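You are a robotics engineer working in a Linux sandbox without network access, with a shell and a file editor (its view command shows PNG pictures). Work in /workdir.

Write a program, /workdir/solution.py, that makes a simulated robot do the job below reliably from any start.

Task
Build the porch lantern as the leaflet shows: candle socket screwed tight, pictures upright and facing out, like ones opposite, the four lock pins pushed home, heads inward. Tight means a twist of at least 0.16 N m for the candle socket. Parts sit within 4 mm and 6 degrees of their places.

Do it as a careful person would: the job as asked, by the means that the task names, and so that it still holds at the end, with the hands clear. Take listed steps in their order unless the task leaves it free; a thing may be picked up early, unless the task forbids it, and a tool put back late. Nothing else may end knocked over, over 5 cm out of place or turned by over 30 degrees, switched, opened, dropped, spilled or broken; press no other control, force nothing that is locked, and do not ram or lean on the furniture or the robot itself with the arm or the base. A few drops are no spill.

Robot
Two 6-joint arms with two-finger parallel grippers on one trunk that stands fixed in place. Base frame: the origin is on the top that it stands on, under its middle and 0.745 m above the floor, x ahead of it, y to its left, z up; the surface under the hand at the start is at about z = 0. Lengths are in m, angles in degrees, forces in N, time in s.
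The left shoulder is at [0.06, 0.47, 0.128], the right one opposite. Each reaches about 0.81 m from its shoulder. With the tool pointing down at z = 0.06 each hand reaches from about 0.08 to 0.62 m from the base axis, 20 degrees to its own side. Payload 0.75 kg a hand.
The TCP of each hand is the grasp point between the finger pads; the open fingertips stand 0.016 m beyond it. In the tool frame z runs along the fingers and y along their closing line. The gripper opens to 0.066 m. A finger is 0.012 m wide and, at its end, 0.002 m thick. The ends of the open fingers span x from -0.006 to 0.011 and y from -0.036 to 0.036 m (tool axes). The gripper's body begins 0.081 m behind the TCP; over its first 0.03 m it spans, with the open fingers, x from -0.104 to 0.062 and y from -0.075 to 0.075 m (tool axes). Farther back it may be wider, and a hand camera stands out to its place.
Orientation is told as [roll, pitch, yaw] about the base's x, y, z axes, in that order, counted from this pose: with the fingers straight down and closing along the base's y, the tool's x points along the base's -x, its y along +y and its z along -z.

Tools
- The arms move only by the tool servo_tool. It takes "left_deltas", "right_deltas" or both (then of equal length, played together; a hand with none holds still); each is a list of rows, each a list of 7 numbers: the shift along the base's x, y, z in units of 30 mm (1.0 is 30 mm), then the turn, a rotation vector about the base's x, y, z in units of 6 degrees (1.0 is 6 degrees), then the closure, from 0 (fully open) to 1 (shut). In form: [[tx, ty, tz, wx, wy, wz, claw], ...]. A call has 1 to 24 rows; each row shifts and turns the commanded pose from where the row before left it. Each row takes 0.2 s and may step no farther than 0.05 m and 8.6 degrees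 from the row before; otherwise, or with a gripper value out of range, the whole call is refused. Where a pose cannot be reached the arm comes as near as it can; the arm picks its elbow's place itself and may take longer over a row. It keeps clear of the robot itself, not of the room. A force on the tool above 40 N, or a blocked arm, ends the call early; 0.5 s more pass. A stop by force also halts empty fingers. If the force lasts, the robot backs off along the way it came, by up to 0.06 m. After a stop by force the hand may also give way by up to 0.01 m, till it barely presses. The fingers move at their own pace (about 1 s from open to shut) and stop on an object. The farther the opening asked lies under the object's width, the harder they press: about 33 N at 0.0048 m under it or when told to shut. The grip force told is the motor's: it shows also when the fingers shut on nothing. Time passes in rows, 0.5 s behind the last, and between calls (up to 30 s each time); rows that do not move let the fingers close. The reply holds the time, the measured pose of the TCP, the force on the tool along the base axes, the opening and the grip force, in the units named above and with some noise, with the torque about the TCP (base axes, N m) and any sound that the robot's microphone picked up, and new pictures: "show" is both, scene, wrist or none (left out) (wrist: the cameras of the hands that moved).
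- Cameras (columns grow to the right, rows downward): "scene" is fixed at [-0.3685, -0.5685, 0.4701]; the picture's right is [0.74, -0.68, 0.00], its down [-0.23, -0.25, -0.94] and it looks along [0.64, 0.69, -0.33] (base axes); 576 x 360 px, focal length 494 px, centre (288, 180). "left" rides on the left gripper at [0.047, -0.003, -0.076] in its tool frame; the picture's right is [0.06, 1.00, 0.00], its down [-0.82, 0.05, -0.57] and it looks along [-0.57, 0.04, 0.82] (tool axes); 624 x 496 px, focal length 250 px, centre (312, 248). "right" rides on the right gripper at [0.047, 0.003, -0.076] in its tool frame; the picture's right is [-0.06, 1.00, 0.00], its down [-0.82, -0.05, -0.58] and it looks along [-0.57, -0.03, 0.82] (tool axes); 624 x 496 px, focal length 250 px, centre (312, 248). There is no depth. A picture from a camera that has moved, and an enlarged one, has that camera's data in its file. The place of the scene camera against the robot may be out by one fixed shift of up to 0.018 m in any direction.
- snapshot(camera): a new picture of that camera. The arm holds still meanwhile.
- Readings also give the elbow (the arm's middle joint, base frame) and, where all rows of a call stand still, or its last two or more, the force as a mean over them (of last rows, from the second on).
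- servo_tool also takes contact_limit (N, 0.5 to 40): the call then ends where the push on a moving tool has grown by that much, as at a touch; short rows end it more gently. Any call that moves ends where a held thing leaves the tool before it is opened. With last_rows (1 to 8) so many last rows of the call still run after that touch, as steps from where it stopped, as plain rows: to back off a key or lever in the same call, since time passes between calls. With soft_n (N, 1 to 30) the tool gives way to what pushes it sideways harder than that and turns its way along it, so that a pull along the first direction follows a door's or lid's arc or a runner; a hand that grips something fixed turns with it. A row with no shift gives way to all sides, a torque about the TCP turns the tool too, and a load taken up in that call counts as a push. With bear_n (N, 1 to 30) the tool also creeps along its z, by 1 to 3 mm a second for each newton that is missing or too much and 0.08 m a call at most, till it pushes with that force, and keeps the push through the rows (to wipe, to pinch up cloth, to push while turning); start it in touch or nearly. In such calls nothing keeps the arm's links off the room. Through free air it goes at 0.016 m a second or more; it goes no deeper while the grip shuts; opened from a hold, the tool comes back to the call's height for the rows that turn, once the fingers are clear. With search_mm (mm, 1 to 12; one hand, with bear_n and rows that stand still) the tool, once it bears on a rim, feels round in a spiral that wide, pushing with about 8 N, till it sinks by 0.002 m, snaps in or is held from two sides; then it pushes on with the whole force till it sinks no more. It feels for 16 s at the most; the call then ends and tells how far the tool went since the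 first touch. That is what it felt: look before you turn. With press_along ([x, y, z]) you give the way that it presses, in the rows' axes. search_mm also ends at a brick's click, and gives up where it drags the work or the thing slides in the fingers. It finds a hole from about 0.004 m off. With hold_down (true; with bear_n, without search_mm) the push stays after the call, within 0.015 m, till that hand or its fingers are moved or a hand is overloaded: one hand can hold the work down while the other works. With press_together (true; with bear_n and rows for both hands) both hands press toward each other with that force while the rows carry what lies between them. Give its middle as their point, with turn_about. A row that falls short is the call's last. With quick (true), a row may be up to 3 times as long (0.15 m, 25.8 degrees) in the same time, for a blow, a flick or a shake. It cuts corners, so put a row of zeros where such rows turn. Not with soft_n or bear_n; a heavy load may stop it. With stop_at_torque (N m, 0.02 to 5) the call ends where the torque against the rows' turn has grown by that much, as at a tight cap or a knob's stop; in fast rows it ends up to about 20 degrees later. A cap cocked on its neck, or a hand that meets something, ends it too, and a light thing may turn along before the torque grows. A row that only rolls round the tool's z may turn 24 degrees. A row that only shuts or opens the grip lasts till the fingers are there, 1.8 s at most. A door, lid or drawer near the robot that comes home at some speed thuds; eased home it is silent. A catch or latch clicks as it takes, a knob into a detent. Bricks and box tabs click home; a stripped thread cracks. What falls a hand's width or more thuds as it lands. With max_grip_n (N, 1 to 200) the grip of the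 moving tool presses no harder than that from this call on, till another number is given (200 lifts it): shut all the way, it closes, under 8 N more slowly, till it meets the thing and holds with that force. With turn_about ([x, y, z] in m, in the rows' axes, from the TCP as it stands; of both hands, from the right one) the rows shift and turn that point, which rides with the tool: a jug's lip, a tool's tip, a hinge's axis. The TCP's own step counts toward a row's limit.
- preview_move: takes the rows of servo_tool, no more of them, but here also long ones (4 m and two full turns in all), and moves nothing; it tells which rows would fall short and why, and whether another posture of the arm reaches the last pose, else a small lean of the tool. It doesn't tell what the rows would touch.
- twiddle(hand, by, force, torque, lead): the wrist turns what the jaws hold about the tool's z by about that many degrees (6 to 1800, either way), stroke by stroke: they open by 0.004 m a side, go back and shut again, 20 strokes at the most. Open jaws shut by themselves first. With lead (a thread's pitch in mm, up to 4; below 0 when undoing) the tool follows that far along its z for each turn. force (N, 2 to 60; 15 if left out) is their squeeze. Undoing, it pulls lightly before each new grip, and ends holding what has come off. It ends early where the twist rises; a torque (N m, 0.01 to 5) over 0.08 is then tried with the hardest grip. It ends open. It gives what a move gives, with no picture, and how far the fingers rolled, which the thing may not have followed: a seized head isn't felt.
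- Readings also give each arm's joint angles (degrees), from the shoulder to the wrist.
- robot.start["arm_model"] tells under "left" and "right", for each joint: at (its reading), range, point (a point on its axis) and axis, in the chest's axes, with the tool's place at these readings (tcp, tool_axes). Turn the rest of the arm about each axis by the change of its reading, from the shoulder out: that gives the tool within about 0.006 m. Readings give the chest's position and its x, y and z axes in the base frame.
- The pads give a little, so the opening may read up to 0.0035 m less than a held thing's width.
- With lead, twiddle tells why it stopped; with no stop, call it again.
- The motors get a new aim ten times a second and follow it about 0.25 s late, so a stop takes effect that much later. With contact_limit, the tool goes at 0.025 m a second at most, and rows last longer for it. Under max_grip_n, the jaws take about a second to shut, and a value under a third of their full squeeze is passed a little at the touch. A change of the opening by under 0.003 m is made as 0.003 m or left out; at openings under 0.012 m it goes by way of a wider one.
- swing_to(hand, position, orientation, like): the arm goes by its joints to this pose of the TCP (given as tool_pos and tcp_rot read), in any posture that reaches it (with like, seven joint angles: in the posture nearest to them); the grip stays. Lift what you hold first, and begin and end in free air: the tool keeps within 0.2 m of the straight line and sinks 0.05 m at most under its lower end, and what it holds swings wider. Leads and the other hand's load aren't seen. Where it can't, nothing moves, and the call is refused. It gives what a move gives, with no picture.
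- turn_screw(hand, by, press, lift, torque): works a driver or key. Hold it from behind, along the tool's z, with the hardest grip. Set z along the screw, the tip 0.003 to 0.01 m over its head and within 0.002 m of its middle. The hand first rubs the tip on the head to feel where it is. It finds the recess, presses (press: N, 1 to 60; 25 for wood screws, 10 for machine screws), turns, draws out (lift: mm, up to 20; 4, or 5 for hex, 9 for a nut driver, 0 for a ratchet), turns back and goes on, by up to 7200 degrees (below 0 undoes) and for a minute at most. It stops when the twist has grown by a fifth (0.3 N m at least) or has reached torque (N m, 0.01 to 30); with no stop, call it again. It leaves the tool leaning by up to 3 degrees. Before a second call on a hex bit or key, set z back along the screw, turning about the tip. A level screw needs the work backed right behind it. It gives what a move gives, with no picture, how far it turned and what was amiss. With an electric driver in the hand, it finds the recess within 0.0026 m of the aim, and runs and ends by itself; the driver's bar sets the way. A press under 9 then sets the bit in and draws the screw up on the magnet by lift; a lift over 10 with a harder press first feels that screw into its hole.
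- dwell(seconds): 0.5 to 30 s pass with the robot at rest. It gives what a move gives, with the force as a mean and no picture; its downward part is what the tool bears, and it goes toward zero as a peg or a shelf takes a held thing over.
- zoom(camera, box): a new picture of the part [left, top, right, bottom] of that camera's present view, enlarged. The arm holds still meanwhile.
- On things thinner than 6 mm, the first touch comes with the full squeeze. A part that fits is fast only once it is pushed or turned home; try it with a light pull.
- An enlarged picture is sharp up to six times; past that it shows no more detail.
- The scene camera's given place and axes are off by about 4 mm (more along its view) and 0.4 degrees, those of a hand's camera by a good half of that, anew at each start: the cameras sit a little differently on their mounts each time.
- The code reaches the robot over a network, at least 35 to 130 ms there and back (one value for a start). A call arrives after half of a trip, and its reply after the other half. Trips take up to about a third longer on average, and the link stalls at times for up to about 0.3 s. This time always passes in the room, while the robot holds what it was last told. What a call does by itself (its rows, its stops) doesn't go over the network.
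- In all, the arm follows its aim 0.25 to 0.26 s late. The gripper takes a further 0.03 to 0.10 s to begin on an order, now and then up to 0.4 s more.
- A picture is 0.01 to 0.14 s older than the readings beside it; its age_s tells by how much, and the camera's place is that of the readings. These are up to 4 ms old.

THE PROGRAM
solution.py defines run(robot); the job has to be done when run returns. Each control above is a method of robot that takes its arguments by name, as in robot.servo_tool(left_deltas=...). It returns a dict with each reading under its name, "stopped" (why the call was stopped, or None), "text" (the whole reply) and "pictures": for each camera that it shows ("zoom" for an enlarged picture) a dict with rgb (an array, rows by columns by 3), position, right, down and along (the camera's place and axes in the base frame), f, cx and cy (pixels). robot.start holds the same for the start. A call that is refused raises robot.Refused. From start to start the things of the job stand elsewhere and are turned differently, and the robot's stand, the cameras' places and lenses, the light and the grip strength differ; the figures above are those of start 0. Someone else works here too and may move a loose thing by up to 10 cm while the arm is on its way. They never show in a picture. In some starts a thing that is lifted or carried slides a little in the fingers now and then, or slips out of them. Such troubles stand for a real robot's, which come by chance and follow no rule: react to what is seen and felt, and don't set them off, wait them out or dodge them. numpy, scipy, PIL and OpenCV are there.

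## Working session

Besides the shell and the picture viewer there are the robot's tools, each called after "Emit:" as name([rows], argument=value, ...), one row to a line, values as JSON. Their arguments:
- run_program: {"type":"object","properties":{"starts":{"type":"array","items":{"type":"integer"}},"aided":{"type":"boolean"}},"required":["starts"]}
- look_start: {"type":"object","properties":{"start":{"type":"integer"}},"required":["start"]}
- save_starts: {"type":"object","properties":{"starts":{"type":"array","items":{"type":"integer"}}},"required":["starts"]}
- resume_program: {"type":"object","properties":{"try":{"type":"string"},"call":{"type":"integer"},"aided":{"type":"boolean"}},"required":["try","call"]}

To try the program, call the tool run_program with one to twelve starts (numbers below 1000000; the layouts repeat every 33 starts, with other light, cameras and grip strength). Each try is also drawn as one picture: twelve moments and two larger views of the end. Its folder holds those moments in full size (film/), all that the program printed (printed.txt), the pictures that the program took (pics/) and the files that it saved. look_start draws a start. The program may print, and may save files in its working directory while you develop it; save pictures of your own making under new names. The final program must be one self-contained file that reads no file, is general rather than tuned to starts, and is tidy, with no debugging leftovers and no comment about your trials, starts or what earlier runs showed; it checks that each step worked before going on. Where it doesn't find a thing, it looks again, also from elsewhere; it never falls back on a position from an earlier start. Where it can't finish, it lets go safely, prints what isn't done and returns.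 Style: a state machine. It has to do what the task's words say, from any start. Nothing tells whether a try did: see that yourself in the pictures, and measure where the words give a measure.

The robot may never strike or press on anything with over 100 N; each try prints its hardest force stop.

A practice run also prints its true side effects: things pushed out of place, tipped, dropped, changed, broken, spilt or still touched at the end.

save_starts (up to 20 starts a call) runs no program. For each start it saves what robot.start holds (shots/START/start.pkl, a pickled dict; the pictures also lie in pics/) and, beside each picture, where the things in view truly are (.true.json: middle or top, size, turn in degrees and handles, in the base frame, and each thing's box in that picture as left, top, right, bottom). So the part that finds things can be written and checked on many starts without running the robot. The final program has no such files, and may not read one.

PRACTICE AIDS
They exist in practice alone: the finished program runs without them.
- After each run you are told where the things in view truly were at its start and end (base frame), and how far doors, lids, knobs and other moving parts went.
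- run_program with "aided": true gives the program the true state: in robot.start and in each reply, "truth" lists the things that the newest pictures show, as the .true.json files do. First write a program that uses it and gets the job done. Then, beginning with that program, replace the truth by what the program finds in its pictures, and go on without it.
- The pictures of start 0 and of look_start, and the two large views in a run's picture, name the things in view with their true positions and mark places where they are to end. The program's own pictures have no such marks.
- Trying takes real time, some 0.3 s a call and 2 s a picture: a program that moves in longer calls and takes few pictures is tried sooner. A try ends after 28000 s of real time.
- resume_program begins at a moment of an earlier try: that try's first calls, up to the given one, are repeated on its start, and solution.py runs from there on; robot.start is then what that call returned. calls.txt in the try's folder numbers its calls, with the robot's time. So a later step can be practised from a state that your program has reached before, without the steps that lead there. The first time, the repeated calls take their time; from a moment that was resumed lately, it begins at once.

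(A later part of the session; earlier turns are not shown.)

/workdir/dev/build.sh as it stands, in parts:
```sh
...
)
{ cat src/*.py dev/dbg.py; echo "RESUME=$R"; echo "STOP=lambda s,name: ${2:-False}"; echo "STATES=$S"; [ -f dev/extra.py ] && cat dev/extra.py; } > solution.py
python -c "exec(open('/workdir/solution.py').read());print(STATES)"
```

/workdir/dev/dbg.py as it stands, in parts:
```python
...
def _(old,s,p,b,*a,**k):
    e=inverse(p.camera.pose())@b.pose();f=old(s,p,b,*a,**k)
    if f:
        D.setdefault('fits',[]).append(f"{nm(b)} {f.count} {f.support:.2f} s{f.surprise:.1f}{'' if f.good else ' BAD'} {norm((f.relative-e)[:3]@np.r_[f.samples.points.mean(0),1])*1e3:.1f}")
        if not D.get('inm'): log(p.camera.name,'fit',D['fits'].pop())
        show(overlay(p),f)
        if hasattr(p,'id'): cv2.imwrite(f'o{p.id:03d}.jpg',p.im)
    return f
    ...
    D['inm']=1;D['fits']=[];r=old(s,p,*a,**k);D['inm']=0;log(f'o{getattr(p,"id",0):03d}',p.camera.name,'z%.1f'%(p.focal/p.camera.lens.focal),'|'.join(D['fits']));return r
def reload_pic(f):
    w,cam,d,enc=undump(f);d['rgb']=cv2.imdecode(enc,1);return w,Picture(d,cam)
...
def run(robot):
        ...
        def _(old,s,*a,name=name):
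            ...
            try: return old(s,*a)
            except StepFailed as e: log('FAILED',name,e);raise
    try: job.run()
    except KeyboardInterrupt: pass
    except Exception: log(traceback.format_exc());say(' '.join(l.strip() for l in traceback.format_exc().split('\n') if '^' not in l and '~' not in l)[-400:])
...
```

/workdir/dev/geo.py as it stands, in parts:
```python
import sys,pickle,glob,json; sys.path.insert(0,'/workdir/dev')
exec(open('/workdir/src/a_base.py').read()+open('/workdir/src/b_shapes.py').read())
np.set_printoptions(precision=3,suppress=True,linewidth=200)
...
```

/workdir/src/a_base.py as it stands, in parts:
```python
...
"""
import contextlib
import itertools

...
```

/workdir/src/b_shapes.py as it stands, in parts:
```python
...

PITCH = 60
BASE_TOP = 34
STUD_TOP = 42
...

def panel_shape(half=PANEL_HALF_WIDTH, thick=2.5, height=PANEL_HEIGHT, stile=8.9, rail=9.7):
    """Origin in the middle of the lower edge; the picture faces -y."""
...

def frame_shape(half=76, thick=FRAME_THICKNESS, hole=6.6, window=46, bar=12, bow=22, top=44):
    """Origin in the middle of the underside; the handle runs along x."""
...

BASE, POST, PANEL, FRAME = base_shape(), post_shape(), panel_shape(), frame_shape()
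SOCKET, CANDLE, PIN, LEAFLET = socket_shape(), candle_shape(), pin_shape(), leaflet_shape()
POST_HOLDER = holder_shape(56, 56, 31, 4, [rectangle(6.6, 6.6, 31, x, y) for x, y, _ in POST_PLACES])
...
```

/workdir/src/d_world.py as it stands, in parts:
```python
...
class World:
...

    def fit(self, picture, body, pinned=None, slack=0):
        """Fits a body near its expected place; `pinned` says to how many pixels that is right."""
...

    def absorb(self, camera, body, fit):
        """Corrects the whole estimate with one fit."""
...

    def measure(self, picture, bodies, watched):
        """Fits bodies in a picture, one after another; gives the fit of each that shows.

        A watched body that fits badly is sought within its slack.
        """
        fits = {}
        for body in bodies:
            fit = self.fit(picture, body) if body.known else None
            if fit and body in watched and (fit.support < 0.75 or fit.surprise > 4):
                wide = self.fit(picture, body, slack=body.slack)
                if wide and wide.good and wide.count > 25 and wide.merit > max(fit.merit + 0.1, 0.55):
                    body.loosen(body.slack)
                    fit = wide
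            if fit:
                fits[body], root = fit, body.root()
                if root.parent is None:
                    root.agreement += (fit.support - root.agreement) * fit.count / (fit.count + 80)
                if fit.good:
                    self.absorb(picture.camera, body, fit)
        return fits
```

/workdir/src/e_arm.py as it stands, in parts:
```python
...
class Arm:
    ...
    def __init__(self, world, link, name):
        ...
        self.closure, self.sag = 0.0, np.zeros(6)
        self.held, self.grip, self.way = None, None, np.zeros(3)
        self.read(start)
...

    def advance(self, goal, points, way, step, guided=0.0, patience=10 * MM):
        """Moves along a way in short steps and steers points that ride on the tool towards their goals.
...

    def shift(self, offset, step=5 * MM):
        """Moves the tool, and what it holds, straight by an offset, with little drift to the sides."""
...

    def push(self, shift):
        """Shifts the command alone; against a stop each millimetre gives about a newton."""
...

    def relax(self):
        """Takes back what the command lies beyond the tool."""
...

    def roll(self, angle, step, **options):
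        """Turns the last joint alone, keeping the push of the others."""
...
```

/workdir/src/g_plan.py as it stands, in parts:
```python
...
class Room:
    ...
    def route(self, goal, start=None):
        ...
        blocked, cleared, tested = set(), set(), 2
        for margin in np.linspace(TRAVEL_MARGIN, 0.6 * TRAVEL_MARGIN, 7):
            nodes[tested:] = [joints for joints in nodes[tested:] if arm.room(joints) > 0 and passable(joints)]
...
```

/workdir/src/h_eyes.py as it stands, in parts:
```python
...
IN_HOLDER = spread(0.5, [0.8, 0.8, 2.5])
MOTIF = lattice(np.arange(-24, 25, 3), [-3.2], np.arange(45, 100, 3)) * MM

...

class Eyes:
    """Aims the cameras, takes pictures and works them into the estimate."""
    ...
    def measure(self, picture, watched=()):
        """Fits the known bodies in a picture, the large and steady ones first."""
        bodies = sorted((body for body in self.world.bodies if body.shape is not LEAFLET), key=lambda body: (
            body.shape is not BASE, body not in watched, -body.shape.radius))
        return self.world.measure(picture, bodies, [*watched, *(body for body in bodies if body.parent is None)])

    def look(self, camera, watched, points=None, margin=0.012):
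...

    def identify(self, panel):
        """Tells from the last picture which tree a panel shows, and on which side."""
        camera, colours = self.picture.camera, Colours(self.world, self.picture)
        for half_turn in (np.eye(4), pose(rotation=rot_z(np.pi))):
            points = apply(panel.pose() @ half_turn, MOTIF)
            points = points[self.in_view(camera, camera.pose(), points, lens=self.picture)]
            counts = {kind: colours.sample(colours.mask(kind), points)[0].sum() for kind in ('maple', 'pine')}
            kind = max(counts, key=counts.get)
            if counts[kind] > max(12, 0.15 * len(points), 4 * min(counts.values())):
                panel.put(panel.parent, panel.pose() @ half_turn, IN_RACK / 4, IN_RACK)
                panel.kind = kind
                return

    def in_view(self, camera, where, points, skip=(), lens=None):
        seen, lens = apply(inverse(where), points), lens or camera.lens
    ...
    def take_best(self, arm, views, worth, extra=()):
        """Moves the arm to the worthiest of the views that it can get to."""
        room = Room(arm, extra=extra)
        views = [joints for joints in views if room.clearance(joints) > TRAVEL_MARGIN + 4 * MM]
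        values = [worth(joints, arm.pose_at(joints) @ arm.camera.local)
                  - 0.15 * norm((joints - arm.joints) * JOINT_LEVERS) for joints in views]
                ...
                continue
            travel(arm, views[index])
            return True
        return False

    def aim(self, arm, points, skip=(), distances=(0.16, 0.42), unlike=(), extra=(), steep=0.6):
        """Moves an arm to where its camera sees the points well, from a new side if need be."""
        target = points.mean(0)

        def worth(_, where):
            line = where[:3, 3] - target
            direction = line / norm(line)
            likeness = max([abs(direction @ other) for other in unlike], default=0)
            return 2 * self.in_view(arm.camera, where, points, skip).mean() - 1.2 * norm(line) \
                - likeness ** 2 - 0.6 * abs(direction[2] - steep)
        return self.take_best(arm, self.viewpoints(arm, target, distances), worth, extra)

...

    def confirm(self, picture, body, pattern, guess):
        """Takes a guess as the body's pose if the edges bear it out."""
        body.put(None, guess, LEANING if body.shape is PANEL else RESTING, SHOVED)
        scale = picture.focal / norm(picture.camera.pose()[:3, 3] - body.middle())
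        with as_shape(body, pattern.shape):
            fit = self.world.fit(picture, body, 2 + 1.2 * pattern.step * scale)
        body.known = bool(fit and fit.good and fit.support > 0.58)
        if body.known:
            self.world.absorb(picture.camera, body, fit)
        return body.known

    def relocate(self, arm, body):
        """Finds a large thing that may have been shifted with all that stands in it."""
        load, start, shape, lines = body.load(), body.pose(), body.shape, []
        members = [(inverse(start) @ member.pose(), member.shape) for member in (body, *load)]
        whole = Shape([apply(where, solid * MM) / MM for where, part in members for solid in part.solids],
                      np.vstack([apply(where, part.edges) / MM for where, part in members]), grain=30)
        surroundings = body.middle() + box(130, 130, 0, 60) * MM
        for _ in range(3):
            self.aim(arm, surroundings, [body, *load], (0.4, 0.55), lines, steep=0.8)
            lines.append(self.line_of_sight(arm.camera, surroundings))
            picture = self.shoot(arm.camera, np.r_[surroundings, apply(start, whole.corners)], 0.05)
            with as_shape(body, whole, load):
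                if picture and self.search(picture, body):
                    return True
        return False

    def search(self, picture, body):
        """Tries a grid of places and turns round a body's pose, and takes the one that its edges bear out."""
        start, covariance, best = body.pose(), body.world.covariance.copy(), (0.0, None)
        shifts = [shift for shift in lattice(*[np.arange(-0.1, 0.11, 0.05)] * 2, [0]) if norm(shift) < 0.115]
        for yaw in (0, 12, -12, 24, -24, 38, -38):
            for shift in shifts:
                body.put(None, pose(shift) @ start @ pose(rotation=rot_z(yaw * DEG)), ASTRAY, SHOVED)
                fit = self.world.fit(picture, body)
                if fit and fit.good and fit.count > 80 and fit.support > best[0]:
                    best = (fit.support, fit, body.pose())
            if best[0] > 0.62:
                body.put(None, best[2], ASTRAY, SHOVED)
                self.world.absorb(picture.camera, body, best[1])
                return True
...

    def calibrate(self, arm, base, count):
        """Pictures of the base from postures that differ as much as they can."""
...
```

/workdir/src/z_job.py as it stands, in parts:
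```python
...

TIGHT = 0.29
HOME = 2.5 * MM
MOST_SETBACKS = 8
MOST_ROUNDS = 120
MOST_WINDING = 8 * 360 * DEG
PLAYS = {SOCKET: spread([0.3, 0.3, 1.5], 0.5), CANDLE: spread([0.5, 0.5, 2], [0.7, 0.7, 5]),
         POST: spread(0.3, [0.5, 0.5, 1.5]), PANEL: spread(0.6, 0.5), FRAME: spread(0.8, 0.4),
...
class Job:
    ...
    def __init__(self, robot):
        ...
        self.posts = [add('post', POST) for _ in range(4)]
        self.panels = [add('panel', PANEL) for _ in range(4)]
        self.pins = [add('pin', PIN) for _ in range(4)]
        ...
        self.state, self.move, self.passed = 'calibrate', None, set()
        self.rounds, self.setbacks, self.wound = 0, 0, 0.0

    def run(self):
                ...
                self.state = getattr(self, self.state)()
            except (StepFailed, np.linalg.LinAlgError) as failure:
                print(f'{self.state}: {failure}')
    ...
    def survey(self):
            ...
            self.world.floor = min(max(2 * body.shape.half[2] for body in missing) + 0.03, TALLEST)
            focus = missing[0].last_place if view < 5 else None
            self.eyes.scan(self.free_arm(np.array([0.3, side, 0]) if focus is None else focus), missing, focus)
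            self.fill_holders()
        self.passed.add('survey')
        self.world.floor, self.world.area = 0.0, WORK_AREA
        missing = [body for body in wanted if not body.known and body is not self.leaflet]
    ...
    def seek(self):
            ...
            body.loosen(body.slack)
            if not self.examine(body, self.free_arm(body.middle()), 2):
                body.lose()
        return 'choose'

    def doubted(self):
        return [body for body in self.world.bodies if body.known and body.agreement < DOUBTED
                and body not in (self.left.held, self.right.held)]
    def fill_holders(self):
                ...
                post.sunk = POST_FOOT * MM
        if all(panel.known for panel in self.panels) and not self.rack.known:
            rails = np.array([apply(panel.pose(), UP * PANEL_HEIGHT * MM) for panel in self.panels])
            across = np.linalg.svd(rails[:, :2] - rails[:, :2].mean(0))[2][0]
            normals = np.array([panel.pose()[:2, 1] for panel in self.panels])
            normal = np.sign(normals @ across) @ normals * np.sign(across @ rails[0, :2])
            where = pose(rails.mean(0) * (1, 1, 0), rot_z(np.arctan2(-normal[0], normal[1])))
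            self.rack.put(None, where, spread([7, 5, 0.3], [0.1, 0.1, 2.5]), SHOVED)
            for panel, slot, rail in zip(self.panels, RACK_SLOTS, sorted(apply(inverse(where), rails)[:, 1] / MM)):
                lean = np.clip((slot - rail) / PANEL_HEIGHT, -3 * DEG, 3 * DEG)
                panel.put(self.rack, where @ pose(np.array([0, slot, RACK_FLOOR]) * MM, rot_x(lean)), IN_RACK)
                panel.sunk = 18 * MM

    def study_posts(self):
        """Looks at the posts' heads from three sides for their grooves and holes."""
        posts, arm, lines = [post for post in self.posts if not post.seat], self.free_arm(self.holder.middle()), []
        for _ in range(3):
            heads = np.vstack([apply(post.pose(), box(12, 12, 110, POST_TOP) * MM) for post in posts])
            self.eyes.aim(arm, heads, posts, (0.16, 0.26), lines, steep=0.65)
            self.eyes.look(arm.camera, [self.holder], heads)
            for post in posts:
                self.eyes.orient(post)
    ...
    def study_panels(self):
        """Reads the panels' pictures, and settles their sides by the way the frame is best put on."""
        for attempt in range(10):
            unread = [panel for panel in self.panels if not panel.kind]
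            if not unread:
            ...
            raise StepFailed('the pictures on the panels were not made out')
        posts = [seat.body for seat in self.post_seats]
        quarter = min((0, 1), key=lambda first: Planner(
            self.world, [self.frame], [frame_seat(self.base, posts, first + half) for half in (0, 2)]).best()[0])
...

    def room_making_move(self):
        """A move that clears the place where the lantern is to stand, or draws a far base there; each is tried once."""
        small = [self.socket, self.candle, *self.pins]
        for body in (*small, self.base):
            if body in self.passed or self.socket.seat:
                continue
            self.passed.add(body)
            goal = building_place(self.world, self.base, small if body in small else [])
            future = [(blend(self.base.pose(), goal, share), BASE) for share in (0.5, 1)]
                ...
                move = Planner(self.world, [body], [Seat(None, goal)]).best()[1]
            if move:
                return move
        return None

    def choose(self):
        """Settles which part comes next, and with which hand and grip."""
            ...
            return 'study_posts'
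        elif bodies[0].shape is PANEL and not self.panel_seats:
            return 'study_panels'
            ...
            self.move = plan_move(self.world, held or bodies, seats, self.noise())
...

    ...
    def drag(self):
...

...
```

```bash
cd /workdir; cat > /tmp/i.py <<'E'
exec(open('/workdir/dev/load.py').read())
import re
def pics(run):
    st='';o=[]
    for l in open(f'runs/{run}/log.txt'):
        p=l.split()
        if len(p)>4 and p[3]=='==': st=p[4]
        if st=='study_panels' and len(p)>4 and re.match(r'o\d+',p[3]): o.append(int(p[3][1:]))
    return o
e=Eyes.__new__(Eyes)
for k in (16,3,7,13):
  for n in pics(f'035_start{k}')[:5]:
    w,p=reload_pic(f'runs/035_start{k}/w{n:03d}.pkl');e.world=w;e.picture=p;P=[b for b in w.bodies if b.name=='panel'];D['inm']=1
    World.measure.__closure__[1].cell_contents(w,p,[b for b in w.bodies if 'panel' in b.name][::1],P) if 0 else None
    c=Colours(w,p);s=''
    for b in P:
        for h in (np.eye(4),pose(rotation=rot_z(np.pi))):
            pt=apply(b.pose()@h,MOTIF);pt=pt[e.in_view(p.camera,p.camera.pose(),pt,lens=p)]
            if len(pt)>10: s+=f" {len(pt)}:"+'/'.join(str(c.sample(c.mask(kd),pt)[0].sum()) for kd in('maple','pine'))
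        s+=' |'
    print(k,n,[b.kind and b.kind[0] for b in P],s)
E
python /tmp/i.py; cd runs;  python ../dev/mont.py 4 460 035_start16/o097.jpg 035_start16/o098.jpg 035_start16/o099.jpg 035_start16/o102.jpg
```

```text
16 96 [None, None, None, None]  176:0/0 | 323:0/0 | 323:0/0 | 323:70/0 |
16 97 [None, None, None, 'm']  | 323:0/0 | 323:0/82 | 204:92/0 |
16 98 [None, None, 'p', 'm']  323:0/0 | 323:0/0 | 323:0/42 | 323:94/0 |
16 99 [None, None, 'p', 'm']  323:0/0 | 323:0/0 | 323:0/79 | 170:72/0 |
16 100 [None, None, 'p', 'm']  323:0/0 | 323:0/0 | 323:0/78 | 170:72/0 |
3 134 [None, None, None, None]  177:0/0 | 323:0/0 | 323:0/0 | 323:73/0 |
3 135 [None, None, None, 'm']  51:0/0 | 323:0/2 | 323:0/80 | 204:94/0 |
3 136 [None, None, 'p', 'm']  | 323:0/0 | 323:0/0 | 313:0/0 |
3 137 [None, None, 'p', 'm']  323:0/0 | 323:0/0 | 323:0/59 | 228:78/0 |
3 138 [None, None, 'p', 'm']  323:0/0 | 323:0/22 | 323:0/82 | 155:60/0 |
7 121 [None, None, None, None]  | 124:0/0 | 323:0/30 | 323:84/0 |
7 122 [None, None, None, 'm']  323:0/0 | 323:0/0 | 323:0/0 | 323:79/0 |
7 123 [None, None, None, 'm']  | 314:0/0 | 323:0/0 | 323:0/0 |
7 124 [None, None, None, 'm']  323:0/0 | 323:0/0 | 323:0/0 | 323:77/0 |
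7 125 [None, None, None, 'm']  275:0/0 | | 323:0/51 | 323:89/0 |
13 95 [None, None, None, None]  36:0/0 | 305:0/0 | 323:0/0 | 323:63/0 |
13 96 [None, None, None, 'm']  | 323:0/0 | 323:0/78 | 221:93/0 |
13 97 [None, None, 'p', 'm']  323:0/0 | 323:0/0 | 323:0/18 | 323:90/0 |
13 98 [None, None, 'p', 'm']  323:0/0 | 323:0/0 | 323:0/59 | 323:94/0 |
13 99 [None, None, 'p', 'm']  323:0/0 | 323:0/26 | 323:0/80 | 51:27/0 |
```

View /workdir/dev/a.png

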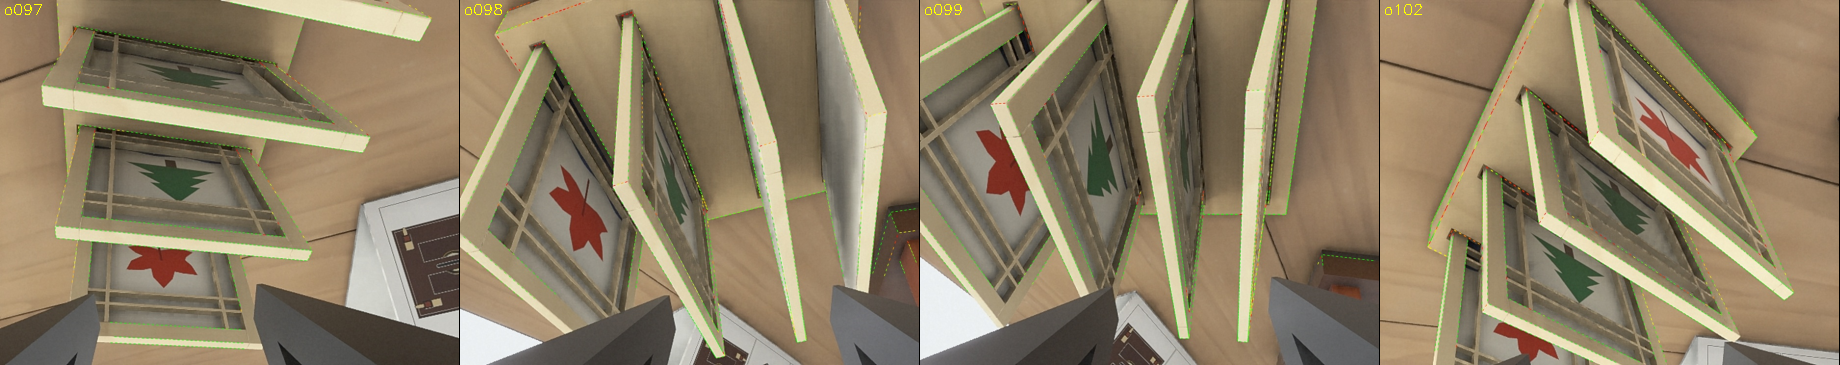

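```bash
cd /workdir; cat > /tmp/l.py <<'E'
exec(open('/workdir/dev/load.py').read())
import re
def mk(bars,w=1.0):
    slab=box(53,2.5,0,139);e=wires(slab)+outline(rectangle(44.1,59.8,-2.5,y=69.5)[:,[0,2,1]])
    if bars:
        for x in(-33,33): e+=[((x+s,-2.5,9.7),(x+s,-2.5,129.3)) for s in(-w,w)]
        for z in(24,34,105,115): e+=[((-44.1,-2.5,z+s),(44.1,-2.5,z+s)) for s in(-w,w)]
    return Shape([slab],e)
M=[mk(0),mk(1),mk(1,1.2)]
c=[]
for f in sorted(glob.glob('runs/035_start*/log.txt')):
    st=mv=''
    for l in open(f):
        p=l.split()
        if len(p)>4 and p[3]=='==': st=p[4]
        if len(p)>4 and p[3]=='MOVE': mv=p[4]
        if len(p)>6 and re.match(r'o\d+',p[3]) and mv.startswith('panel') and st in('align','carry','approach','verify'):
            x=[x.split() for x in ' '.join(p[6:]).split('|') if x.startswith(mv)]
            if x and float(x[-1][2])>.85 and int(x[-1][1])>60: c.append((f[:-8],p[3],int(mv[-1])))
rng=np.random.default_rng(0);rng.shuffle(c:=np.array(c,object));n=0;R=[];D['inm']=1;F=World.fit.__closure__[1].cell_contents
for d,o,i in c:
    w,p=reload_pic(f'{d}/w{o[1:]}.pkl');b=[x for x in w.bodies if x.name=='panel'][i]
    rel=inverse(p.camera.pose())@b.pose();eye=inverse(rel)[:3,3]-(0,0,.07)
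    if eye[1]/norm(eye)>-.25: continue
    ref=F(w,p,b,slack=SLIDING/16)
    if not ref or ref.support<.85: continue
    scr=w.screen(p.camera,p.camera.pose(),[b]);row=[];pts=ref.samples.points
    offs=[rng.normal(size=6)*np.r_[4*MM,1*MM,4*MM,1*DEG,2*DEG,1*DEG] for _ in range(4)]
    for m in M:
        f0=fit_shape(p,m,ref.relative,spread(.5,.3),lambda q,r:scr(apply(r,q)));ok=0;worst=0
        for off in offs:
            f=fit_shape(p,m,ref.relative@small_pose(off),spread([5,2,5],[2,4,2]),lambda q,r:scr(apply(r,q)))
            err=np.abs(((p.project(apply(f.relative,pts))-ref.samples.pixels)*ref.samples.normals).sum(1)/ref.samples.scale).max()*1e3 if f else 99
            ok+=err<1.2
        row+=[f0.support,ok/4]
    R.append(row);n+=1
    if n==60: break
R=np.array(R);print(len(R),R.mean(0),np.percentile(R,10,axis=0))
E
time python /tmp/l.py
```

```text
60 [0.91 0.91 0.86 0.98 0.85 0.97] [0.87 0.75 0.78 1.   0.79 1.  ]
real	1m11.135s
user	1m10.564s
sys	0m0.516s
```

```bash
cd /workdir; cp -r src /tmp/src_035; cat > /tmp/e1.py <<'E'
import sys;sys.path.insert(0,'/workdir/dev')
from ed import *
# ---- shapes
between('b_shapes.py','def panel_shape(','def frame_shape','''def panel_shape(with_front, half=PANEL_HALF_WIDTH, thick=2.5, height=PANEL_HEIGHT, stile=8.9, rail=9.7):
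    """Origin in the middle of the lower edge; the picture and the lattice over it face -y."""
    slab, left, right = box(half, thick, 0, height), stile - half, half - stile
    front = [((x, -thick, rail), (x, -thick, height - rail)) for x in (left, -34, -32, 32, 34, right)]
    front += [((left, -thick, z), (right, -thick, z)) for z in (rail, 23, 25, 33, 35, 104, 106, 114, 116, height - rail)]
    return Shape([slab], wires(slab) + front * with_front)


''')
sub('b_shapes.py','''BASE, POST, PANEL, FRAME = base_shape(), post_shape(), panel_shape(), frame_shape()
''','''BASE, POST, FRAME = base_shape(), post_shape(), frame_shape()
PANEL, UNREAD_PANEL = panel_shape(True), panel_shape(False)
''')
sub('b_shapes.py','''PITCH = 60
''','''class Group:
    """Shapes that move as one and are fitted to a picture together; each has its pose in the group."""

    def __init__(self, members):
        self.members = [(where, inverse(where), shape) for where, shape in members]

    def blocks(self, points, eye, margin):
        return np.any([shape.blocks(apply(back, points), apply(back, eye), margin)
                       for _, back, shape in self.members], axis=0)

    def contours(self, eye):
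        return np.concatenate([apply(where, shape.contours(apply(back, eye))) for where, back, shape in self.members])


PITCH = 60
''')
# ---- world
between('d_world.py','    def fit(self, picture, body','    def absorb','''    def fit(self, picture, body, pinned=None, slack=0, load=()):
        """Fits a body, with a load, near its expected place; `pinned` says to how many pixels that is right."""
        camera, where = picture.camera.pose(), body.pose()
        screen = self.screen(picture.camera, camera, [body, *load])
        shape = Group([(inverse(where) @ member.pose(), member.shape) for member in (body, *load)])
        return fit_shape(picture, shape, inverse(camera) @ where, self.doubt(picture.camera, body) + slack,
                         lambda points, relative: screen(apply(relative, points)), pinned)

    def track(self, picture, body, load=()):
        """Fits a body that may have shifted, by a little or by its whole slack; tells also whether it has."""
        fit, shifted = self.fit(picture, body, load=load), 0
        for share, gain in ((1 / 16, 0.06), (1, 0.13)):
            if fit and (fit.support < 0.75 or fit.surprise > 4):
                wide = self.fit(picture, body, slack=share * body.slack, load=load)
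                if wide and wide.good and wide.count > max(25, 0.75 * fit.count) \\
                        and wide.merit > max(fit.merit + gain, 0.55):
                    fit, shifted = wide, share
        body.loosen(shifted * body.slack)
        if fit and body.parent is None:
            body.agreement += (fit.support - body.agreement) * fit.count / (fit.count + 80)
        return fit, shifted > 0

''')
between('d_world.py','    def measure(self, picture',None,'''    def measure(self, picture, bodies, watched):
        """Fits bodies in a picture, one after another; gives the fit of each that shows.

        What stands on the table is tracked with its load; of the rest, only the watched bodies are tracked.
        """
        carriers, fits = [body for body in bodies if body.parent is None and body.load()], {}
        for body in carriers:
            fit, shifted = self.track(picture, body, body.load())
            if shifted:
                self.absorb(picture.camera, body, fit)
        for body in bodies:
            tracked = body not in carriers and (body.parent is None or body in watched)
            fit = self.track(picture, body)[0] if tracked else self.fit(picture, body)
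            if fit:
                fits[body] = fit
                if fit.good:
                    self.absorb(picture.camera, body, fit)
        return fits


''')
# ---- arm
sub('e_arm.py','''self.held, self.grip, self.way = None, None, np.zeros(3)''','''self.held, self.grip, self.way, self.pushes = None, None, np.zeros(3), []''')
between('e_arm.py','    def advance(self','    def shift(self','''    def advance(self, goal, points, way, step, guided=0.0, patience=10 * MM, most=np.inf):
        """Moves along a way in short steps and steers points that ride on the tool towards their goals.

        Over the last stretch, which is `guided` by the work, small misses are let be. Gives what is left of
        the way, once the tool is there, or has met a force in the last `patience` of its command, or pushes
        by `most` harder than it did when it set out along this way.
        """
        riding, sent, lefts, steered = apply(inverse(goal), points), [0.0], [], np.zeros(3)
        takeup, self.pushes = (0.0, self.pushes) if way @ self.way > 0.8 else (BACKLASH, [])
        self.way = way

        def stalled():
            forces = self.pushes[-len(sent):]
            pushing = forces[-1] - np.interp(sent[-1] - patience, sent, forces) > FELT_FORCE
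            stretch = patience if pushing else 2 * patience
            progress = np.interp(sent[-1] - stretch, sent, lefts) - lefts[-1]
            return sent[-1] - takeup > stretch and progress < 0.15 * stretch

        while True:
            places = apply(self.pose(), riding)
            miss = (points - places).mean(0)
            left = miss @ way
            lefts.append(left)
            self.pushes.append(-self.force @ way)
            jammed = len(self.pushes) > 9 and min(self.pushes[-2:]) > max(np.median(self.pushes[3:8]), FELT_FORCE) + most
            if left < min(step / 3, 1.2 * MM) or jammed or stalled():
                return left
            rotation = shortened(turn_vector(goal @ inverse(self.pose())), (0.25 if left > guided else 1.5) * DEG)
            rotation = limited(0.6 * rotation, 4 * DEG)
            aside = shortened(miss - left * way, 0 if left > guided else 1.5 * MM)
            steering = limited(steered + limited(0.7 * aside, 5 * MM), MOST_STEERING) - steered
            shift, steered = steering + way * min(step, max(left, 1.5 * MM)), 0.95 * (steered + steering)
            sent.append(sent[-1] + shift @ way)
            shift += np.cross(rotation, self.pose()[:3, 3] - places.mean(0))
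            aim = pose(self.command[:3, 3] + shift, turn(rotation) @ self.command[:3, :3])
            if self.send([self.row(aim), self.row(aim)]):
                return left

''')
# ---- eyes
between('h_eyes.py','MOTIF = lattice','class Eyes','''MOTIF = lattice(np.arange(-21, 22, 3), [1.8], np.arange(50, 98, 3)) * MM
OVER_MOTIF = MOTIF - (0, 5 * MM, 0)


''')
sub('h_eyes.py','''        bodies = sorted((body for body in self.world.bodies if body.shape is not LEAFLET), key=lambda body: (
            body.shape is not BASE, body not in watched, -body.shape.radius))
        return self.world.measure(picture, bodies, [*watched, *(body for body in bodies if body.parent is None)])
''','''        bodies = [body for body in self.world.bodies if body.known and body.shape is not LEAFLET]
        bodies.sort(key=lambda body: (body.shape is not BASE, body not in watched, -body.shape.radius))
        return self.world.measure(picture, bodies, watched)
''')
between('h_eyes.py','    def identify(self','    def in_view','''    def identify(self, panel):
        """Tells from the last picture which tree a panel shows, and on which side."""
        camera, colours = self.picture.camera, Colours(self.world, self.picture)
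        for where in (panel.pose(), panel.pose() @ pose(rotation=rot_z(np.pi))):
            points = apply(where, MOTIF)[self.in_view(camera, camera.pose(), apply(where, OVER_MOTIF), lens=self.picture)]
            counts = {kind: colours.sample(colours.mask(kind), points)[0].sum() for kind in ('maple', 'pine')}
            kind = max(counts, key=counts.get)
            if counts[kind] > max(12, 0.12 * len(points), 4 * min(counts.values())):
                panel.put(panel.parent, where, IN_RACK / 4, IN_RACK)
                panel.kind, panel.shape = kind, PANEL
                return

''')
sub('h_eyes.py','''        """Moves the arm to the worthiest of the views that it can get to."""
        room = Room(arm, extra=extra)
''','''        """Moves the arm to the worthiest of the views that it can get to."""
        self.clear_view(arm)
        room = Room(arm, extra=extra)
''')
sub('h_eyes.py','''            travel(arm, views[index])
            return True
        return False

    def aim(self, arm, points, skip=(), distances=(0.16, 0.42), unlike=(), extra=(), steep=0.6):
        """Moves an arm to where its camera sees the points well, from a new side if need be."""
''','''            travel(arm, views[index])
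            self.clear_view(arm)
            return

    @staticmethod
    def clear_view(arm):
        """Opens empty fingers, which else hide much of their camera's picture."""
        if not arm.held and arm.closure > 0.1 and Room(arm).clearance(arm.joints, WIDEST) > 6 * MM:
            arm.set_opening(WIDEST)

    def aim(self, arm, points, skip=(), distances=(0.16, 0.42), unlike=(), extra=(), steep=0.6, front=(0, 0, 0)):
        """Moves an arm to where its camera sees the points well, from a new side or from their front if need be."""
''')
sub('h_eyes.py','''                - likeness ** 2 - 0.6 * abs(direction[2] - steep)
        return self.take_best(arm, self.viewpoints(arm, target, distances), worth, extra)''','''                - likeness ** 2 - 0.6 * abs(direction[2] - steep) + 3 * min(direction @ front, 0.45)
        self.take_best(arm, self.viewpoints(arm, target, distances), worth, extra)''')
between('h_eyes.py','    def confirm(self','    def calibrate','''    def confirm(self, picture, body, pattern, guess):
        """Takes a guess as the body's pose if the edges bear it out."""
        rail = body.name == 'panel'
        body.put(None, guess, LEANING if rail else RESTING, SHOVED)
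        scale = picture.focal / norm(picture.camera.pose()[:3, 3] - body.middle())
        shape, body.shape = body.shape, pattern.shape
        fit = self.world.fit(picture, body, 2 + 1.2 * pattern.step * scale)
        body.shape, body.known = shape, bool(fit and fit.good and fit.support > (0.75 if rail else 0.58))
        if body.known:
            self.world.absorb(picture.camera, body, fit)
        return body.known

    def relocate(self, arm, body):
        """Finds a large thing that may have been shifted with all that stands in it."""
        members, lines = [body, *body.load()], []
        surroundings = body.middle() + box(130, 130, 0, 60) * MM
        for _ in range(3):
            self.aim(arm, surroundings, members, (0.4, 0.55), lines, steep=0.8)
            lines.append(self.line_of_sight(arm.camera, surroundings))
            picture = self.shoot(arm.camera, np.vstack([surroundings, *(one.corners() for one in members)]), 0.05)
            if picture and self.search(picture, body):
                return True
        return False

    def search(self, picture, body):
        """Tries a grid of places and turns round a body's pose, and takes the one that its edges bear out."""
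        start, covariance, best = body.pose(), body.world.covariance.copy(), (0.0, None)
        shifts = [shift for shift in lattice(*[np.arange(-0.1, 0.11, 0.05)] * 2, [0]) if norm(shift) < 0.115]
        for yaw in (0, 12, -12, 24, -24, 38, -38):
            for shift in shifts:
                body.put(None, pose(shift) @ start @ pose(rotation=rot_z(yaw * DEG)), ASTRAY, SHOVED)
                fit = self.world.fit(picture, body, load=body.load())
                if fit and fit.good and fit.count > 80 and fit.support > best[0]:
                    best = (fit.support, fit, body.pose())
            if best[0] > 0.62:
                body.put(None, best[2], ASTRAY, SHOVED)
                self.world.absorb(picture.camera, body, best[1])
                return True
        body.local, body.world.covariance = start, covariance
        return False

''')
E
python /tmp/e1.py; grep -n "take_best(\|\.aim(" src/*.py | cut -c1-150; dev/lg.sh 035_start29 100 330 "adv|drag|FAILED" 520 | grep -A2 "== drag" | head -8; dev/lf.sh 035_start13 820 838 panel 250 | tail -9;  dev/lf.sh 035_start29 815 828 panel 250 | tail -5
```

```text
src/h_eyes.py:107:    def take_best(self, arm, views, worth, extra=()):
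src/h_eyes.py:139:        self.take_best(arm, self.viewpoints(arm, target, distances), worth, extra)
src/h_eyes.py:157:        self.take_best(arm, views, lambda _, where: 4 * need[covered(where)].sum() / need.sum())
src/h_eyes.py:193:            self.aim(arm, surroundings, members, (0.4, 0.55), lines, steep=0.8)
src/h_eyes.py:225:            self.take_best(arm, self.viewpoints(arm, top.mean(0), (0.3, 0.55), spin=1.6), worth)
src/z_job.py:164:            self.eyes.aim(arm, heads, posts, (0.16, 0.26), lines, steep=0.65)
src/z_job.py:182:            self.eyes.aim(arm, motif, distances=(0.2, 0.32), steep=0.85)
src/z_job.py:365:                self.eyes.aim(observer, points, unlike=[doubt / norm(doubt)], extra=future, steep=0.4)
src/z_job.py:478:                self.eyes.aim(arm, body.corners(), [body], unlike=lines, steep=0.5)
src/z_job.py:513:        self.eyes.aim(arm, heads, self.pins, (0.2, 0.35), steep=0.9)
[152 p39 274s] == drag real 404 cpu 41
[173 p39 294s] FAILED drag the base slipped out of the left hand
[195 p42 328s]  adv r left 0.1 (lat|left|F) 1.4|21.9|4 0.2|17.5|5 0.5|14.2|5 0.4|11.0|4 0.3|7.6|4 0.4|3.9|5 0.6|0.1|5 rot [ 0.1  0.  -0.2] w 56.1
[830]  adv r left 0.3 (lat|left|F) 0.4|22.1|5 0.5|16.8|5 1.2|12.1|5 0.8|6.3|6 1.0|0.3|5 rot [-0.1  0.1  0.1] w 18.8
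[833]  mv r 26  at [ 257.6 -371.4  355.1] miss [-3.9 -2.3  4.1] [ 0.4 -0.8  0. ] F [3.3, 1.0, 5.8] w 18.8
[834]  mv r 1  at [ 260.6 -369.4  352.3] miss [-0.9 -0.3  1.3] [ 0.1 -0.3 -0. ] F [0.5, -1.1, 2.2] w 18.8
[835 o150 left z1.7 panel0 180 0.82 s0.7 1.1
[835] PLAN 3.5 panel0 left grip78 lean-48 [ 26.   0. 137.] -> [228.  82.  34.] short48 4s
[835] == carry 
[836] FAILED carry no free way for the left arm
[838] PLAN 3.7 panel0 left grip78 lean-48 [ 26.   0. 137.] -> [228.  82.  34.] short48 4s
[838] == carry 
[825]  mv r 18  at [ 259.9 -373.1  348.7] miss [-3.6 -1.1  2.1] [ 0.3 -0.5  0.1] F [0.1, 0.8, -1.1] w 18.9
[826 o120 left z1.5 panel3 139 0.89 s0.5 0.6 panelholder 89 0.54 s1.0 0.3 panelholder 89 0.55 s1.2 0.7 panel0 10 0.62 s0.4 BAD 0.3
[826] PLAN 2.6 panel3 left grip146 lean-40 [-25.   0. 138.] -> [348.  -3.  34.] short40 2s
[826] == carry 
[827] FAILED carry no free way for the left arm
```

```bash
cd /workdir; cat > /tmp/e2.py <<'E'
import sys;sys.path.insert(0,'/workdir/dev')
from ed import *
Z='z_job.py'
sub('a_base.py','import contextlib\n','import collections\nimport contextlib\n')
sub('g_plan.py','0.6 * TRAVEL_MARGIN, 7)','0.6 * TRAVEL_MARGIN, 11)')
sub(Z,'''TIGHT = 0.29
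HOME = 2.5 * MM
''','''TIGHT = 0.29
TIGHT_WHEN_SLIPPING = 0.23
HOME = 2.5 * MM
NEARLY_HOME = 3.5 * MM
JAMMING = {PANEL: 7.0, SOCKET: 7.0}
''')
sub(Z,"add('panel', PANEL)","add('panel', UNREAD_PANEL)")
sub(Z,"self.rounds, self.setbacks, self.wound = 0, 0, 0.0","self.rounds, self.setbacks, self.wound, self.tries = 0, 0, 0.0, collections.Counter()")
sub(Z,'''            focus = missing[0].last_place if view < 5 else None
''','''            focus = missing[0].last_place if view < 5 else None
            rails = [panel.middle() for panel in self.panels if panel.known]
            if rails and not self.rack.known and view % 3:
                focus = rails[0]
''')
sub(Z,'''            if not self.examine(body, self.free_arm(body.middle()), 2):
                body.lose()
        return 'choose'
''','''            if not self.examine(body, self.free_arm(body.middle()), 2):
                body.lose()
            elif body.seat and body is not self.socket:
                body.fast = body.seat.shortfall(body) < NEARLY_HOME
        return 'choose'
''')
between(Z,'''        if all(panel.known for panel in self.panels) and not self.rack.known:''','    def study_posts','''        if all(panel.known for panel in self.panels) and not self.rack.known:
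            self.place_rack(np.array([apply(panel.pose(), UP * PANEL_HEIGHT * MM) for panel in self.panels]))

    def place_rack(self, rails):
        """Sets the panels' holder under their top rails; a rail that is out of line is sought anew."""
        across = np.linalg.svd(rails[:, :2] - rails[:, :2].mean(0))[2][0]
        normals = np.array([panel.pose()[:2, 1] for panel in self.panels])
        normal = np.sign(normals @ across) @ normals
        where = pose(rails.mean(0) * (1, 1, 0), rot_z(np.arctan2(-normal[0], normal[1])))
        tops = np.array(sorted(apply(inverse(where), rails)[:, :2] / MM, key=lambda top: top[1]))
        if np.abs(tops - np.c_[np.zeros(4), RACK_SLOTS]).max() > 18:
            self.panels[norm(rails - np.median(rails, axis=0), axis=1).argmax()].known = False
            return
        self.rack.put(None, where, spread([7, 5, 0.3], [0.1, 0.1, 2.5]), SHOVED)
        for panel, slot, top in zip(self.panels, RACK_SLOTS, tops):
            lean = np.clip((slot - top[1]) / PANEL_HEIGHT, -3 * DEG, 3 * DEG)
            panel.put(self.rack, where @ pose(np.array([0, slot, RACK_FLOOR]) * MM, rot_x(lean)), IN_RACK)
            panel.sunk = 18 * MM

''')
between(Z,'''        for attempt in range(10):
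            unread''','''        posts = [seat.body for seat in self.post_seats]
        quarter''','''        for attempt in range(12):
            unread = [panel for panel in self.panels if not panel.kind]
            if not unread:
                break
            panel = unread[attempt % len(unread)]
            likely = next((other.pose()[:3, 1] for other in self.panels if other.kind), panel.middle())
            turned_away = (panel.pose()[:3, 1] @ likely < 0) != (attempt % 3 == 2)
            where, arm = panel.pose() @ pose(rotation=rot_z(np.pi * turned_away)), self.free_arm(panel.middle())
            self.eyes.aim(arm, apply(where, OVER_MOTIF[::7]), distances=(0.2, 0.34), steep=0.85, front=-where[:3, 1])
            self.eyes.look(arm.camera, [self.rack, *unread], np.vstack([panel.corners() for panel in self.panels]))
            for panel in unread:
                self.eyes.identify(panel)
        kinds = collections.Counter(panel.kind for panel in self.panels)
        if kinds['maple'] != 2 or kinds['pine'] != 2:
            for panel in self.panels:
                if kinds[panel.kind] > 2:
                    panel.kind, panel.shape = None, UNREAD_PANEL
            raise StepFailed('the pictures on the panels were not made out')
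''')
sub(Z,"elif bodies[0].shape is PANEL and not self.panel_seats:","elif bodies[0] in self.panels and not self.panel_seats:")
between(Z,'    def room_making_move','''            goal = building_place(''','''    def room_making_move(self):
        """A move that clears the place where the lantern is to stand, or draws a far base there."""
        small = [self.socket, self.candle, *self.pins]
        for body in (*small, self.base):
            if body in self.passed or self.tries[body] == 3 or self.socket.seat:
                continue
            self.tries[body] += 1
''')
sub(Z,'''            if move:
                return move
        return None
''','''            if move:
                return move
            self.passed.add(body)
        return None
''')
sub(Z,'''        if not self.move:
            raise StepFailed(f'no grip brings''','''        if not self.move:
            for body in started:
                body.agreement = 0.0
            raise StepFailed(f'no grip brings''')
sub(Z,'''        """Slides the base over the table."""
        self.move.arm.shift((self.move.seat.home() - self.base.pose())[:3, 3] * (1, 1, 0))
''','''        """Slides the base over the table by its stud, with the finger tips resting on it."""
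        self.move.arm.shift((self.move.seat.home() - self.base.pose())[:3, 3] * (1, 1, 0) - 1.5 * MM * UP)
        self.passed.add(self.base)
''')
between(Z,'    def align(self)','    def pinch(self)','''    def sight_from_aside(self, limits):
        """Lets the other hand look from new sides, once for each limit that the doubt is over, in plays."""
        body, arm, seat = self.move.body, self.move.arm, self.move.seat
        for limit in limits:
            doubt, observer = seat.doubt(body), self.other(arm)
            if norm(doubt) > limit * seat.play:
                points = np.vstack([apply(body.pose(), seat.keys), seat.targets()])
                points = np.vstack([points + offset for offset in box(8, 8, -4, 12) * MM])
                future = arm.solids(arm.joints_for(self.tool_goal(self.move.short - seat.depth)))
                self.eyes.aim(observer, points, unlike=[doubt / norm(doubt)], extra=future, steep=0.4)
                self.sight([observer.camera])
        if self.base.agreement < DOUBTED + 0.1:
            self.base.miss()
            raise StepFailed('the base is not where it was')
        if norm(seat.doubt(body)) > 3 * seat.play:
            raise StepFailed(f'the pictures do not tell where the {body.name} is')

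    def align(self):
        """Measures the part against its seat, by its own hand's camera and from the side."""
        self.sight([self.move.arm.camera, self.eyes.scene])
        self.sight_from_aside((0.55, 0.55, 1.3, 1.3))
        return 'insert'

    def feed(self, gap, step, way=None, **options):
        """Moves the held part along its seat's way to a gap; gives what is left of that way."""
        body, seat, goal = self.move.body, self.move.seat, self.tool_goal(gap)
        keys = apply(goal @ body.local, seat.keys if seat.mates else [(0, 0, 0)])
        return self.move.arm.advance(goal, keys, seat.heading() if way is None else way, step,
                                     most=JAMMING.get(body.shape, np.inf), **options)

    def insert(self):
        """Starts the part in its seat, and feels whether it goes in."""
        body, arm, seat = self.move.body, self.move.arm, self.move.seat
        if body.shape is PIN:
            self.feed(HOVER / 2, 2 * MM, -UP)
        elif seat.lead_in and self.feed(seat.lead_in - 5 * MM, 2.5 * MM) > 2.5 * MM or self.feed(10 * MM, 3 * MM) > 4 * MM:
            raise StepFailed(f'the {body.name} met something on its way in')
        self.sight([arm.camera])
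        if norm(seat.doubt(body)) > seat.play:
            self.sight([self.other(arm).camera])
        self.sight_from_aside((1.5, 1.5))
        reach = min(seat.depth - self.move.short, 7 * MM)
        if reach - self.feed(-reach, 1.8 * MM, guided=reach - 3 * MM) < min(3.5 * MM, seat.depth / 4):
            raise StepFailed(f'the {body.name} did not go in')
        body.seat, seat.body = seat, body
        return 'screw' if body is self.socket else 'press'

    def press(self):
        """Moves the part on till it is home, or as near to that as the hand can go.

        A panel outside its grooves would fall over, so it is let go only if it went in freely and shows there.
        """
        body, arm, seat, short = self.move.body, self.move.arm, self.move.seat, self.move.short
        beyond = 0.0 if short else 4 * MM if seat.parent and seat.way[2] else 1.5 * MM
        left = self.feed(short - seat.depth - beyond, 5 * MM, guided=np.inf, patience=8 * MM)
        if body.shape is PANEL:
            cameras = (arm.camera, self.other(arm).camera, self.eyes.scene)
            if left > 20 * MM or not any(body in self.eyes.look(camera, [body, *seat.mates]) for camera in cameras):
                body.unseat()
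                raise StepFailed('the panel does not run in its grooves')
        return 'release'

''')
between(Z,'    def screw(self)','    def regrip','''    def screw(self):
        """Turns the socket by one stroke, and presses on it so that the base does not turn along."""
        arm, tight = self.move.arm, False
        if tilt_of(arm.pose() @ inverse(self.move.grip.pose)) > 4 * DEG:
            self.wound += 90 * DEG
            return 'regrip'
        end = arm.joints[5] + Room(arm, [self.base]).free_roll(1, self.move.grip.width + SPARE)
        self.wound += max(end - arm.joints[5], 90 * DEG)
        for _ in range(6):
            arm.bear_down(9 * MM)
            if end - arm.joints[5] < 4 * DEG or not arm.roll(end - arm.joints[5], 5 * DEG, stop_at_torque=0.1):
                break
            tight = self.tighten(end)
            if tight:
                break
        self.base.loosen(spread([1, 1, 0], [0, 0, 2]))
        return 'release' if tight else 'regrip'

    def tighten(self, end):
        """Turns on in small steps while the socket resists; True once the twist is high, or stays fairly high."""
        arm, twists = self.move.arm, []
        arm.bear_down(9 * MM)
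        for _ in range(int((end - arm.joints[5]) / (2 * DEG))):
            arm.roll(2 * DEG, 1.1 * DEG)
            twists.append(arm.twist())
            if twists[-1] > TIGHT or len(twists) > 7 and np.median(twists[-5:]) > TIGHT_WHEN_SLIPPING:
                return True
            if len(twists) > 4 and max(twists[-3:]) < 0.12:
                break
        return False

''')
between('e_arm.py','    def push(self','    def relax','')
sub('e_arm.py','''    def roll(self, angle''','''    def bear_down(self, depth):
        """Lowers the command under the tool, which then presses with about a newton for each millimetre."""
        self.relax()
        aim = raised(self.command, -depth)
        self.send([self.row(blend(self.command, aim, 0.5)), self.row(aim)])

    def roll(self, angle''')
sub(Z,'''        A look from above tells the height poorly, so a part that seems to stand out is looked at again.
''','''        A look from above or from afar tells the height poorly, so a part that seems off is looked at again.
''')
sub(Z,'''                if not seat or view or not seat.way[2] or seat.shortfall(body) < HOME:
                    break
                body.loosen(spread([0, 0, 3], 0))
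        return seen
''','''                if not seat or view > 1 or not seat.way[2] or abs(seat.shortfall(body)) < HOME:
                    break
                body.loosen(spread([0, 0, 3], 0))
        if seat and seat.shortfall(body) < -5 * MM:
            body.put(seat.parent, seat.home(), PLAYS[body.shape])
            return False
        return seen
''')
sub(Z,"pin.seat.shortfall(pin) < 3 * MM","pin.seat.shortfall(pin) < NEARLY_HOME")
sub(Z,'''                body.loosen(body.slack / 9)
                if seat and seat.mates and norm((seat.waiting() - body.pose())[:3, 3]) < 0.06:
                    arm.shift(-seat.heading() * max(seat.depth + seat.lead_in + 12 * MM - seat.shortfall(body), 5 * MM))
''','''                body.loosen(body.slack / 9)
                if seat and seat.mates and norm(seat.across() @ difference(seat.home(), body.pose())[:3]) < 0.03:
                    way_out = seat.depth + seat.lead_in + 12 * MM - seat.shortfall(body)
                    if way_out > -HOVER:
                        arm.shift(-seat.heading() * max(way_out, 5 * MM))
''')
# harness
sub('dev/dbg.py','''    e=inverse(p.camera.pose())@b.pose();f=old(s,p,b,*a,**k)
    if f:
        D.setdefault('fits',[]).append(f"{nm(b)} ''','''    e=inverse(p.camera.pose())@b.pose();f=old(s,p,b,*a,**k)
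    if f:
        D.setdefault('fits',[]).append(f"{'G' if k.get('load') else ''}{nm(b)} ''')
sub('dev/dbg.py','''        show(overlay(p),f)
''','''        if not k.get('load'): show(overlay(p),f)
''')
sub('dev/dbg.py','''def reload_pic''','''@wrap(World,'track')
def _(old,s,p,b,*a):
    n=len(D.setdefault('fits',[]));r=old(s,p,b,*a)
    if r[1]: D['fits'][-1]+=' JUMP'
    else: del D['fits'][n+1:]
    return r
def reload_pic''')
E
python /tmp/e2.py; grep -n "PANEL\b" src/i_grips.py src/z_job.py | cut -c1-140; dev/build.sh; python dev/lint.py
```

```text
src/i_grips.py:41:        PANEL: [Grip((x, 0, PANEL_HEIGHT - 7), heading, lean, 5, abs(x) / 90) for heading in (0, 180)
src/i_grips.py:49:    grips[PANEL] += [Grip((side * 47, 0, height), 90 + side * 90, lean, 5, 0.2) for side in (-1, 1)
src/i_grips.py:176:SHORT_STOPS = {PANEL: np.arange(0, 60, 8) * MM, PIN: np.array([0, 12, 17]) * MM}
src/i_grips.py:261:        self.in_air = self.shape in (POST, PANEL)
src/z_job.py:7:JAMMING = {PANEL: 7.0, SOCKET: 7.0}
src/z_job.py:12:         POST: spread(0.3, [0.5, 0.5, 1.5]), PANEL: spread(0.6, 0.5), FRAME: spread(0.8, 0.4),
src/z_job.py:35:        self.panels = [add('panel', UNREAD_PANEL) for _ in range(4)]
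src/z_job.py:206:                    panel.kind, panel.shape = None, UNREAD_PANEL
src/z_job.py:432:        if body.shape is PANEL:
['calibrate', 'survey', 'seek', 'study_posts', 'study_panels', 'choose', 'approach', 'grasp', 'drag', 'carry', 'align', 'insert', 'press', 'pinch', 'screw', 'regrip', 'release', 'verify', 'inspect', 'recover', 'give_up', 'finish']
unused local most __init__
unused local rim frame_shape
unused local strength edge_map
unused local angle edge_map
unused local view screen
unused local start close_along
unused local colours identify
unused local name spot
unused local waiting endings
unused local point relay_costs
unused local low free_spots
unused local back gaps
unused local quarter study_panels
unused local kind genexpr
unused global Exception
unused global tuple
unknown attrs {'simplices', 'Refused', 'equations', 'Counter', 'start'}
never read {'samples', '__len__'}
long lines 5 lines 2727
```

```bash
cd /workdir; python - <<'E'
import sys;sys.path.insert(0,'/workdir/dev')
from ed import *
sub('z_job.py','(StepFailed, np.linalg.LinAlgError)','(StepFailed, ValueError)')
sub('dev/dbg.py','''            except StepFailed as e: log('FAILED',name,e);raise
''','''            except StepFailed as e: log('FAILED',name,e);raise
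            except ValueError: log('FAILED',traceback.format_exc());raise
''')
E
cat > /tmp/m.py <<'E'
exec(open('/workdir/dev/load.py').read())
e=Eyes.__new__(Eyes)
def go(k,n,names):
    w,p=reload_pic(f'runs/035_start{k}/w{n:03d}.pkl');e.world=w;e.picture=p;p.id=n
    for b in w.bodies:
        if b.name=='panel' and not b.kind: b.shape=UNREAD_PANEL
    t=time.time();e.measure(p,[b for b in w.bodies if nm(b) in names]);print('   %.1fs'%(time.time()-t));return w,p
os.makedirs('/tmp/o',exist_ok=True)
_w=cv2.imwrite;cv2.imwrite=lambda f,im:_w('/tmp/o/'+f,im)
go(12,197,['panel1']);go(29,158,['panel0']);go(14,191,['panel0']);go(16,57,[]);go(7,82,['candle']);go(14,103,['post0','post1','post2','post3'])
for n in (97,98,102,103):
    w,p=go(16,n,['panelholder','panel0','panel1']);P=[b for b in w.bodies if b.name=='panel']
    for b in P: b.kind=None;e.identify(b)
    print([b.kind for b in P])
E
python /tmp/m.py | cut -c1-330
```

```text
Traceback (most recent call last):
  File "/tmp/m.py", line 10, in <module>
    go(12,197,['panel1']);go(29,158,['panel0']);go(14,191,['panel0']);go(16,57,[]);go(7,82,['candle']);go(14,103,['post0','post1','post2','post3'])
    ~~^^^^^^^^^^^^^^^^^^^
  File "/tmp/m.py", line 7, in go
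    t=time.time();e.measure(p,[b for b in w.bodies if nm(b) in names]);print('   %.1fs'%(time.time()-t));return w,p
                  ~~~~~~~~~^^^^^^^^^^^^^^^^^^^^^^^^^^^^^^^^^^^^^^^^^^^
  File "<string>", line 1435, in measure
  File "<string>", line 2761, in <lambda>
  File "<string>", line 2796, in _
  File "<string>", line 831, in measure
  File "<string>", line 2761, in <lambda>
  File "<string>", line 2799, in _
  File "<string>", line 793, in track
  File "<string>", line 2761, in <lambda>
  File "<string>", line 2792, in _
AttributeError: 'Picture' object has no attribute 'im'. Did you mean: 'id'?
```

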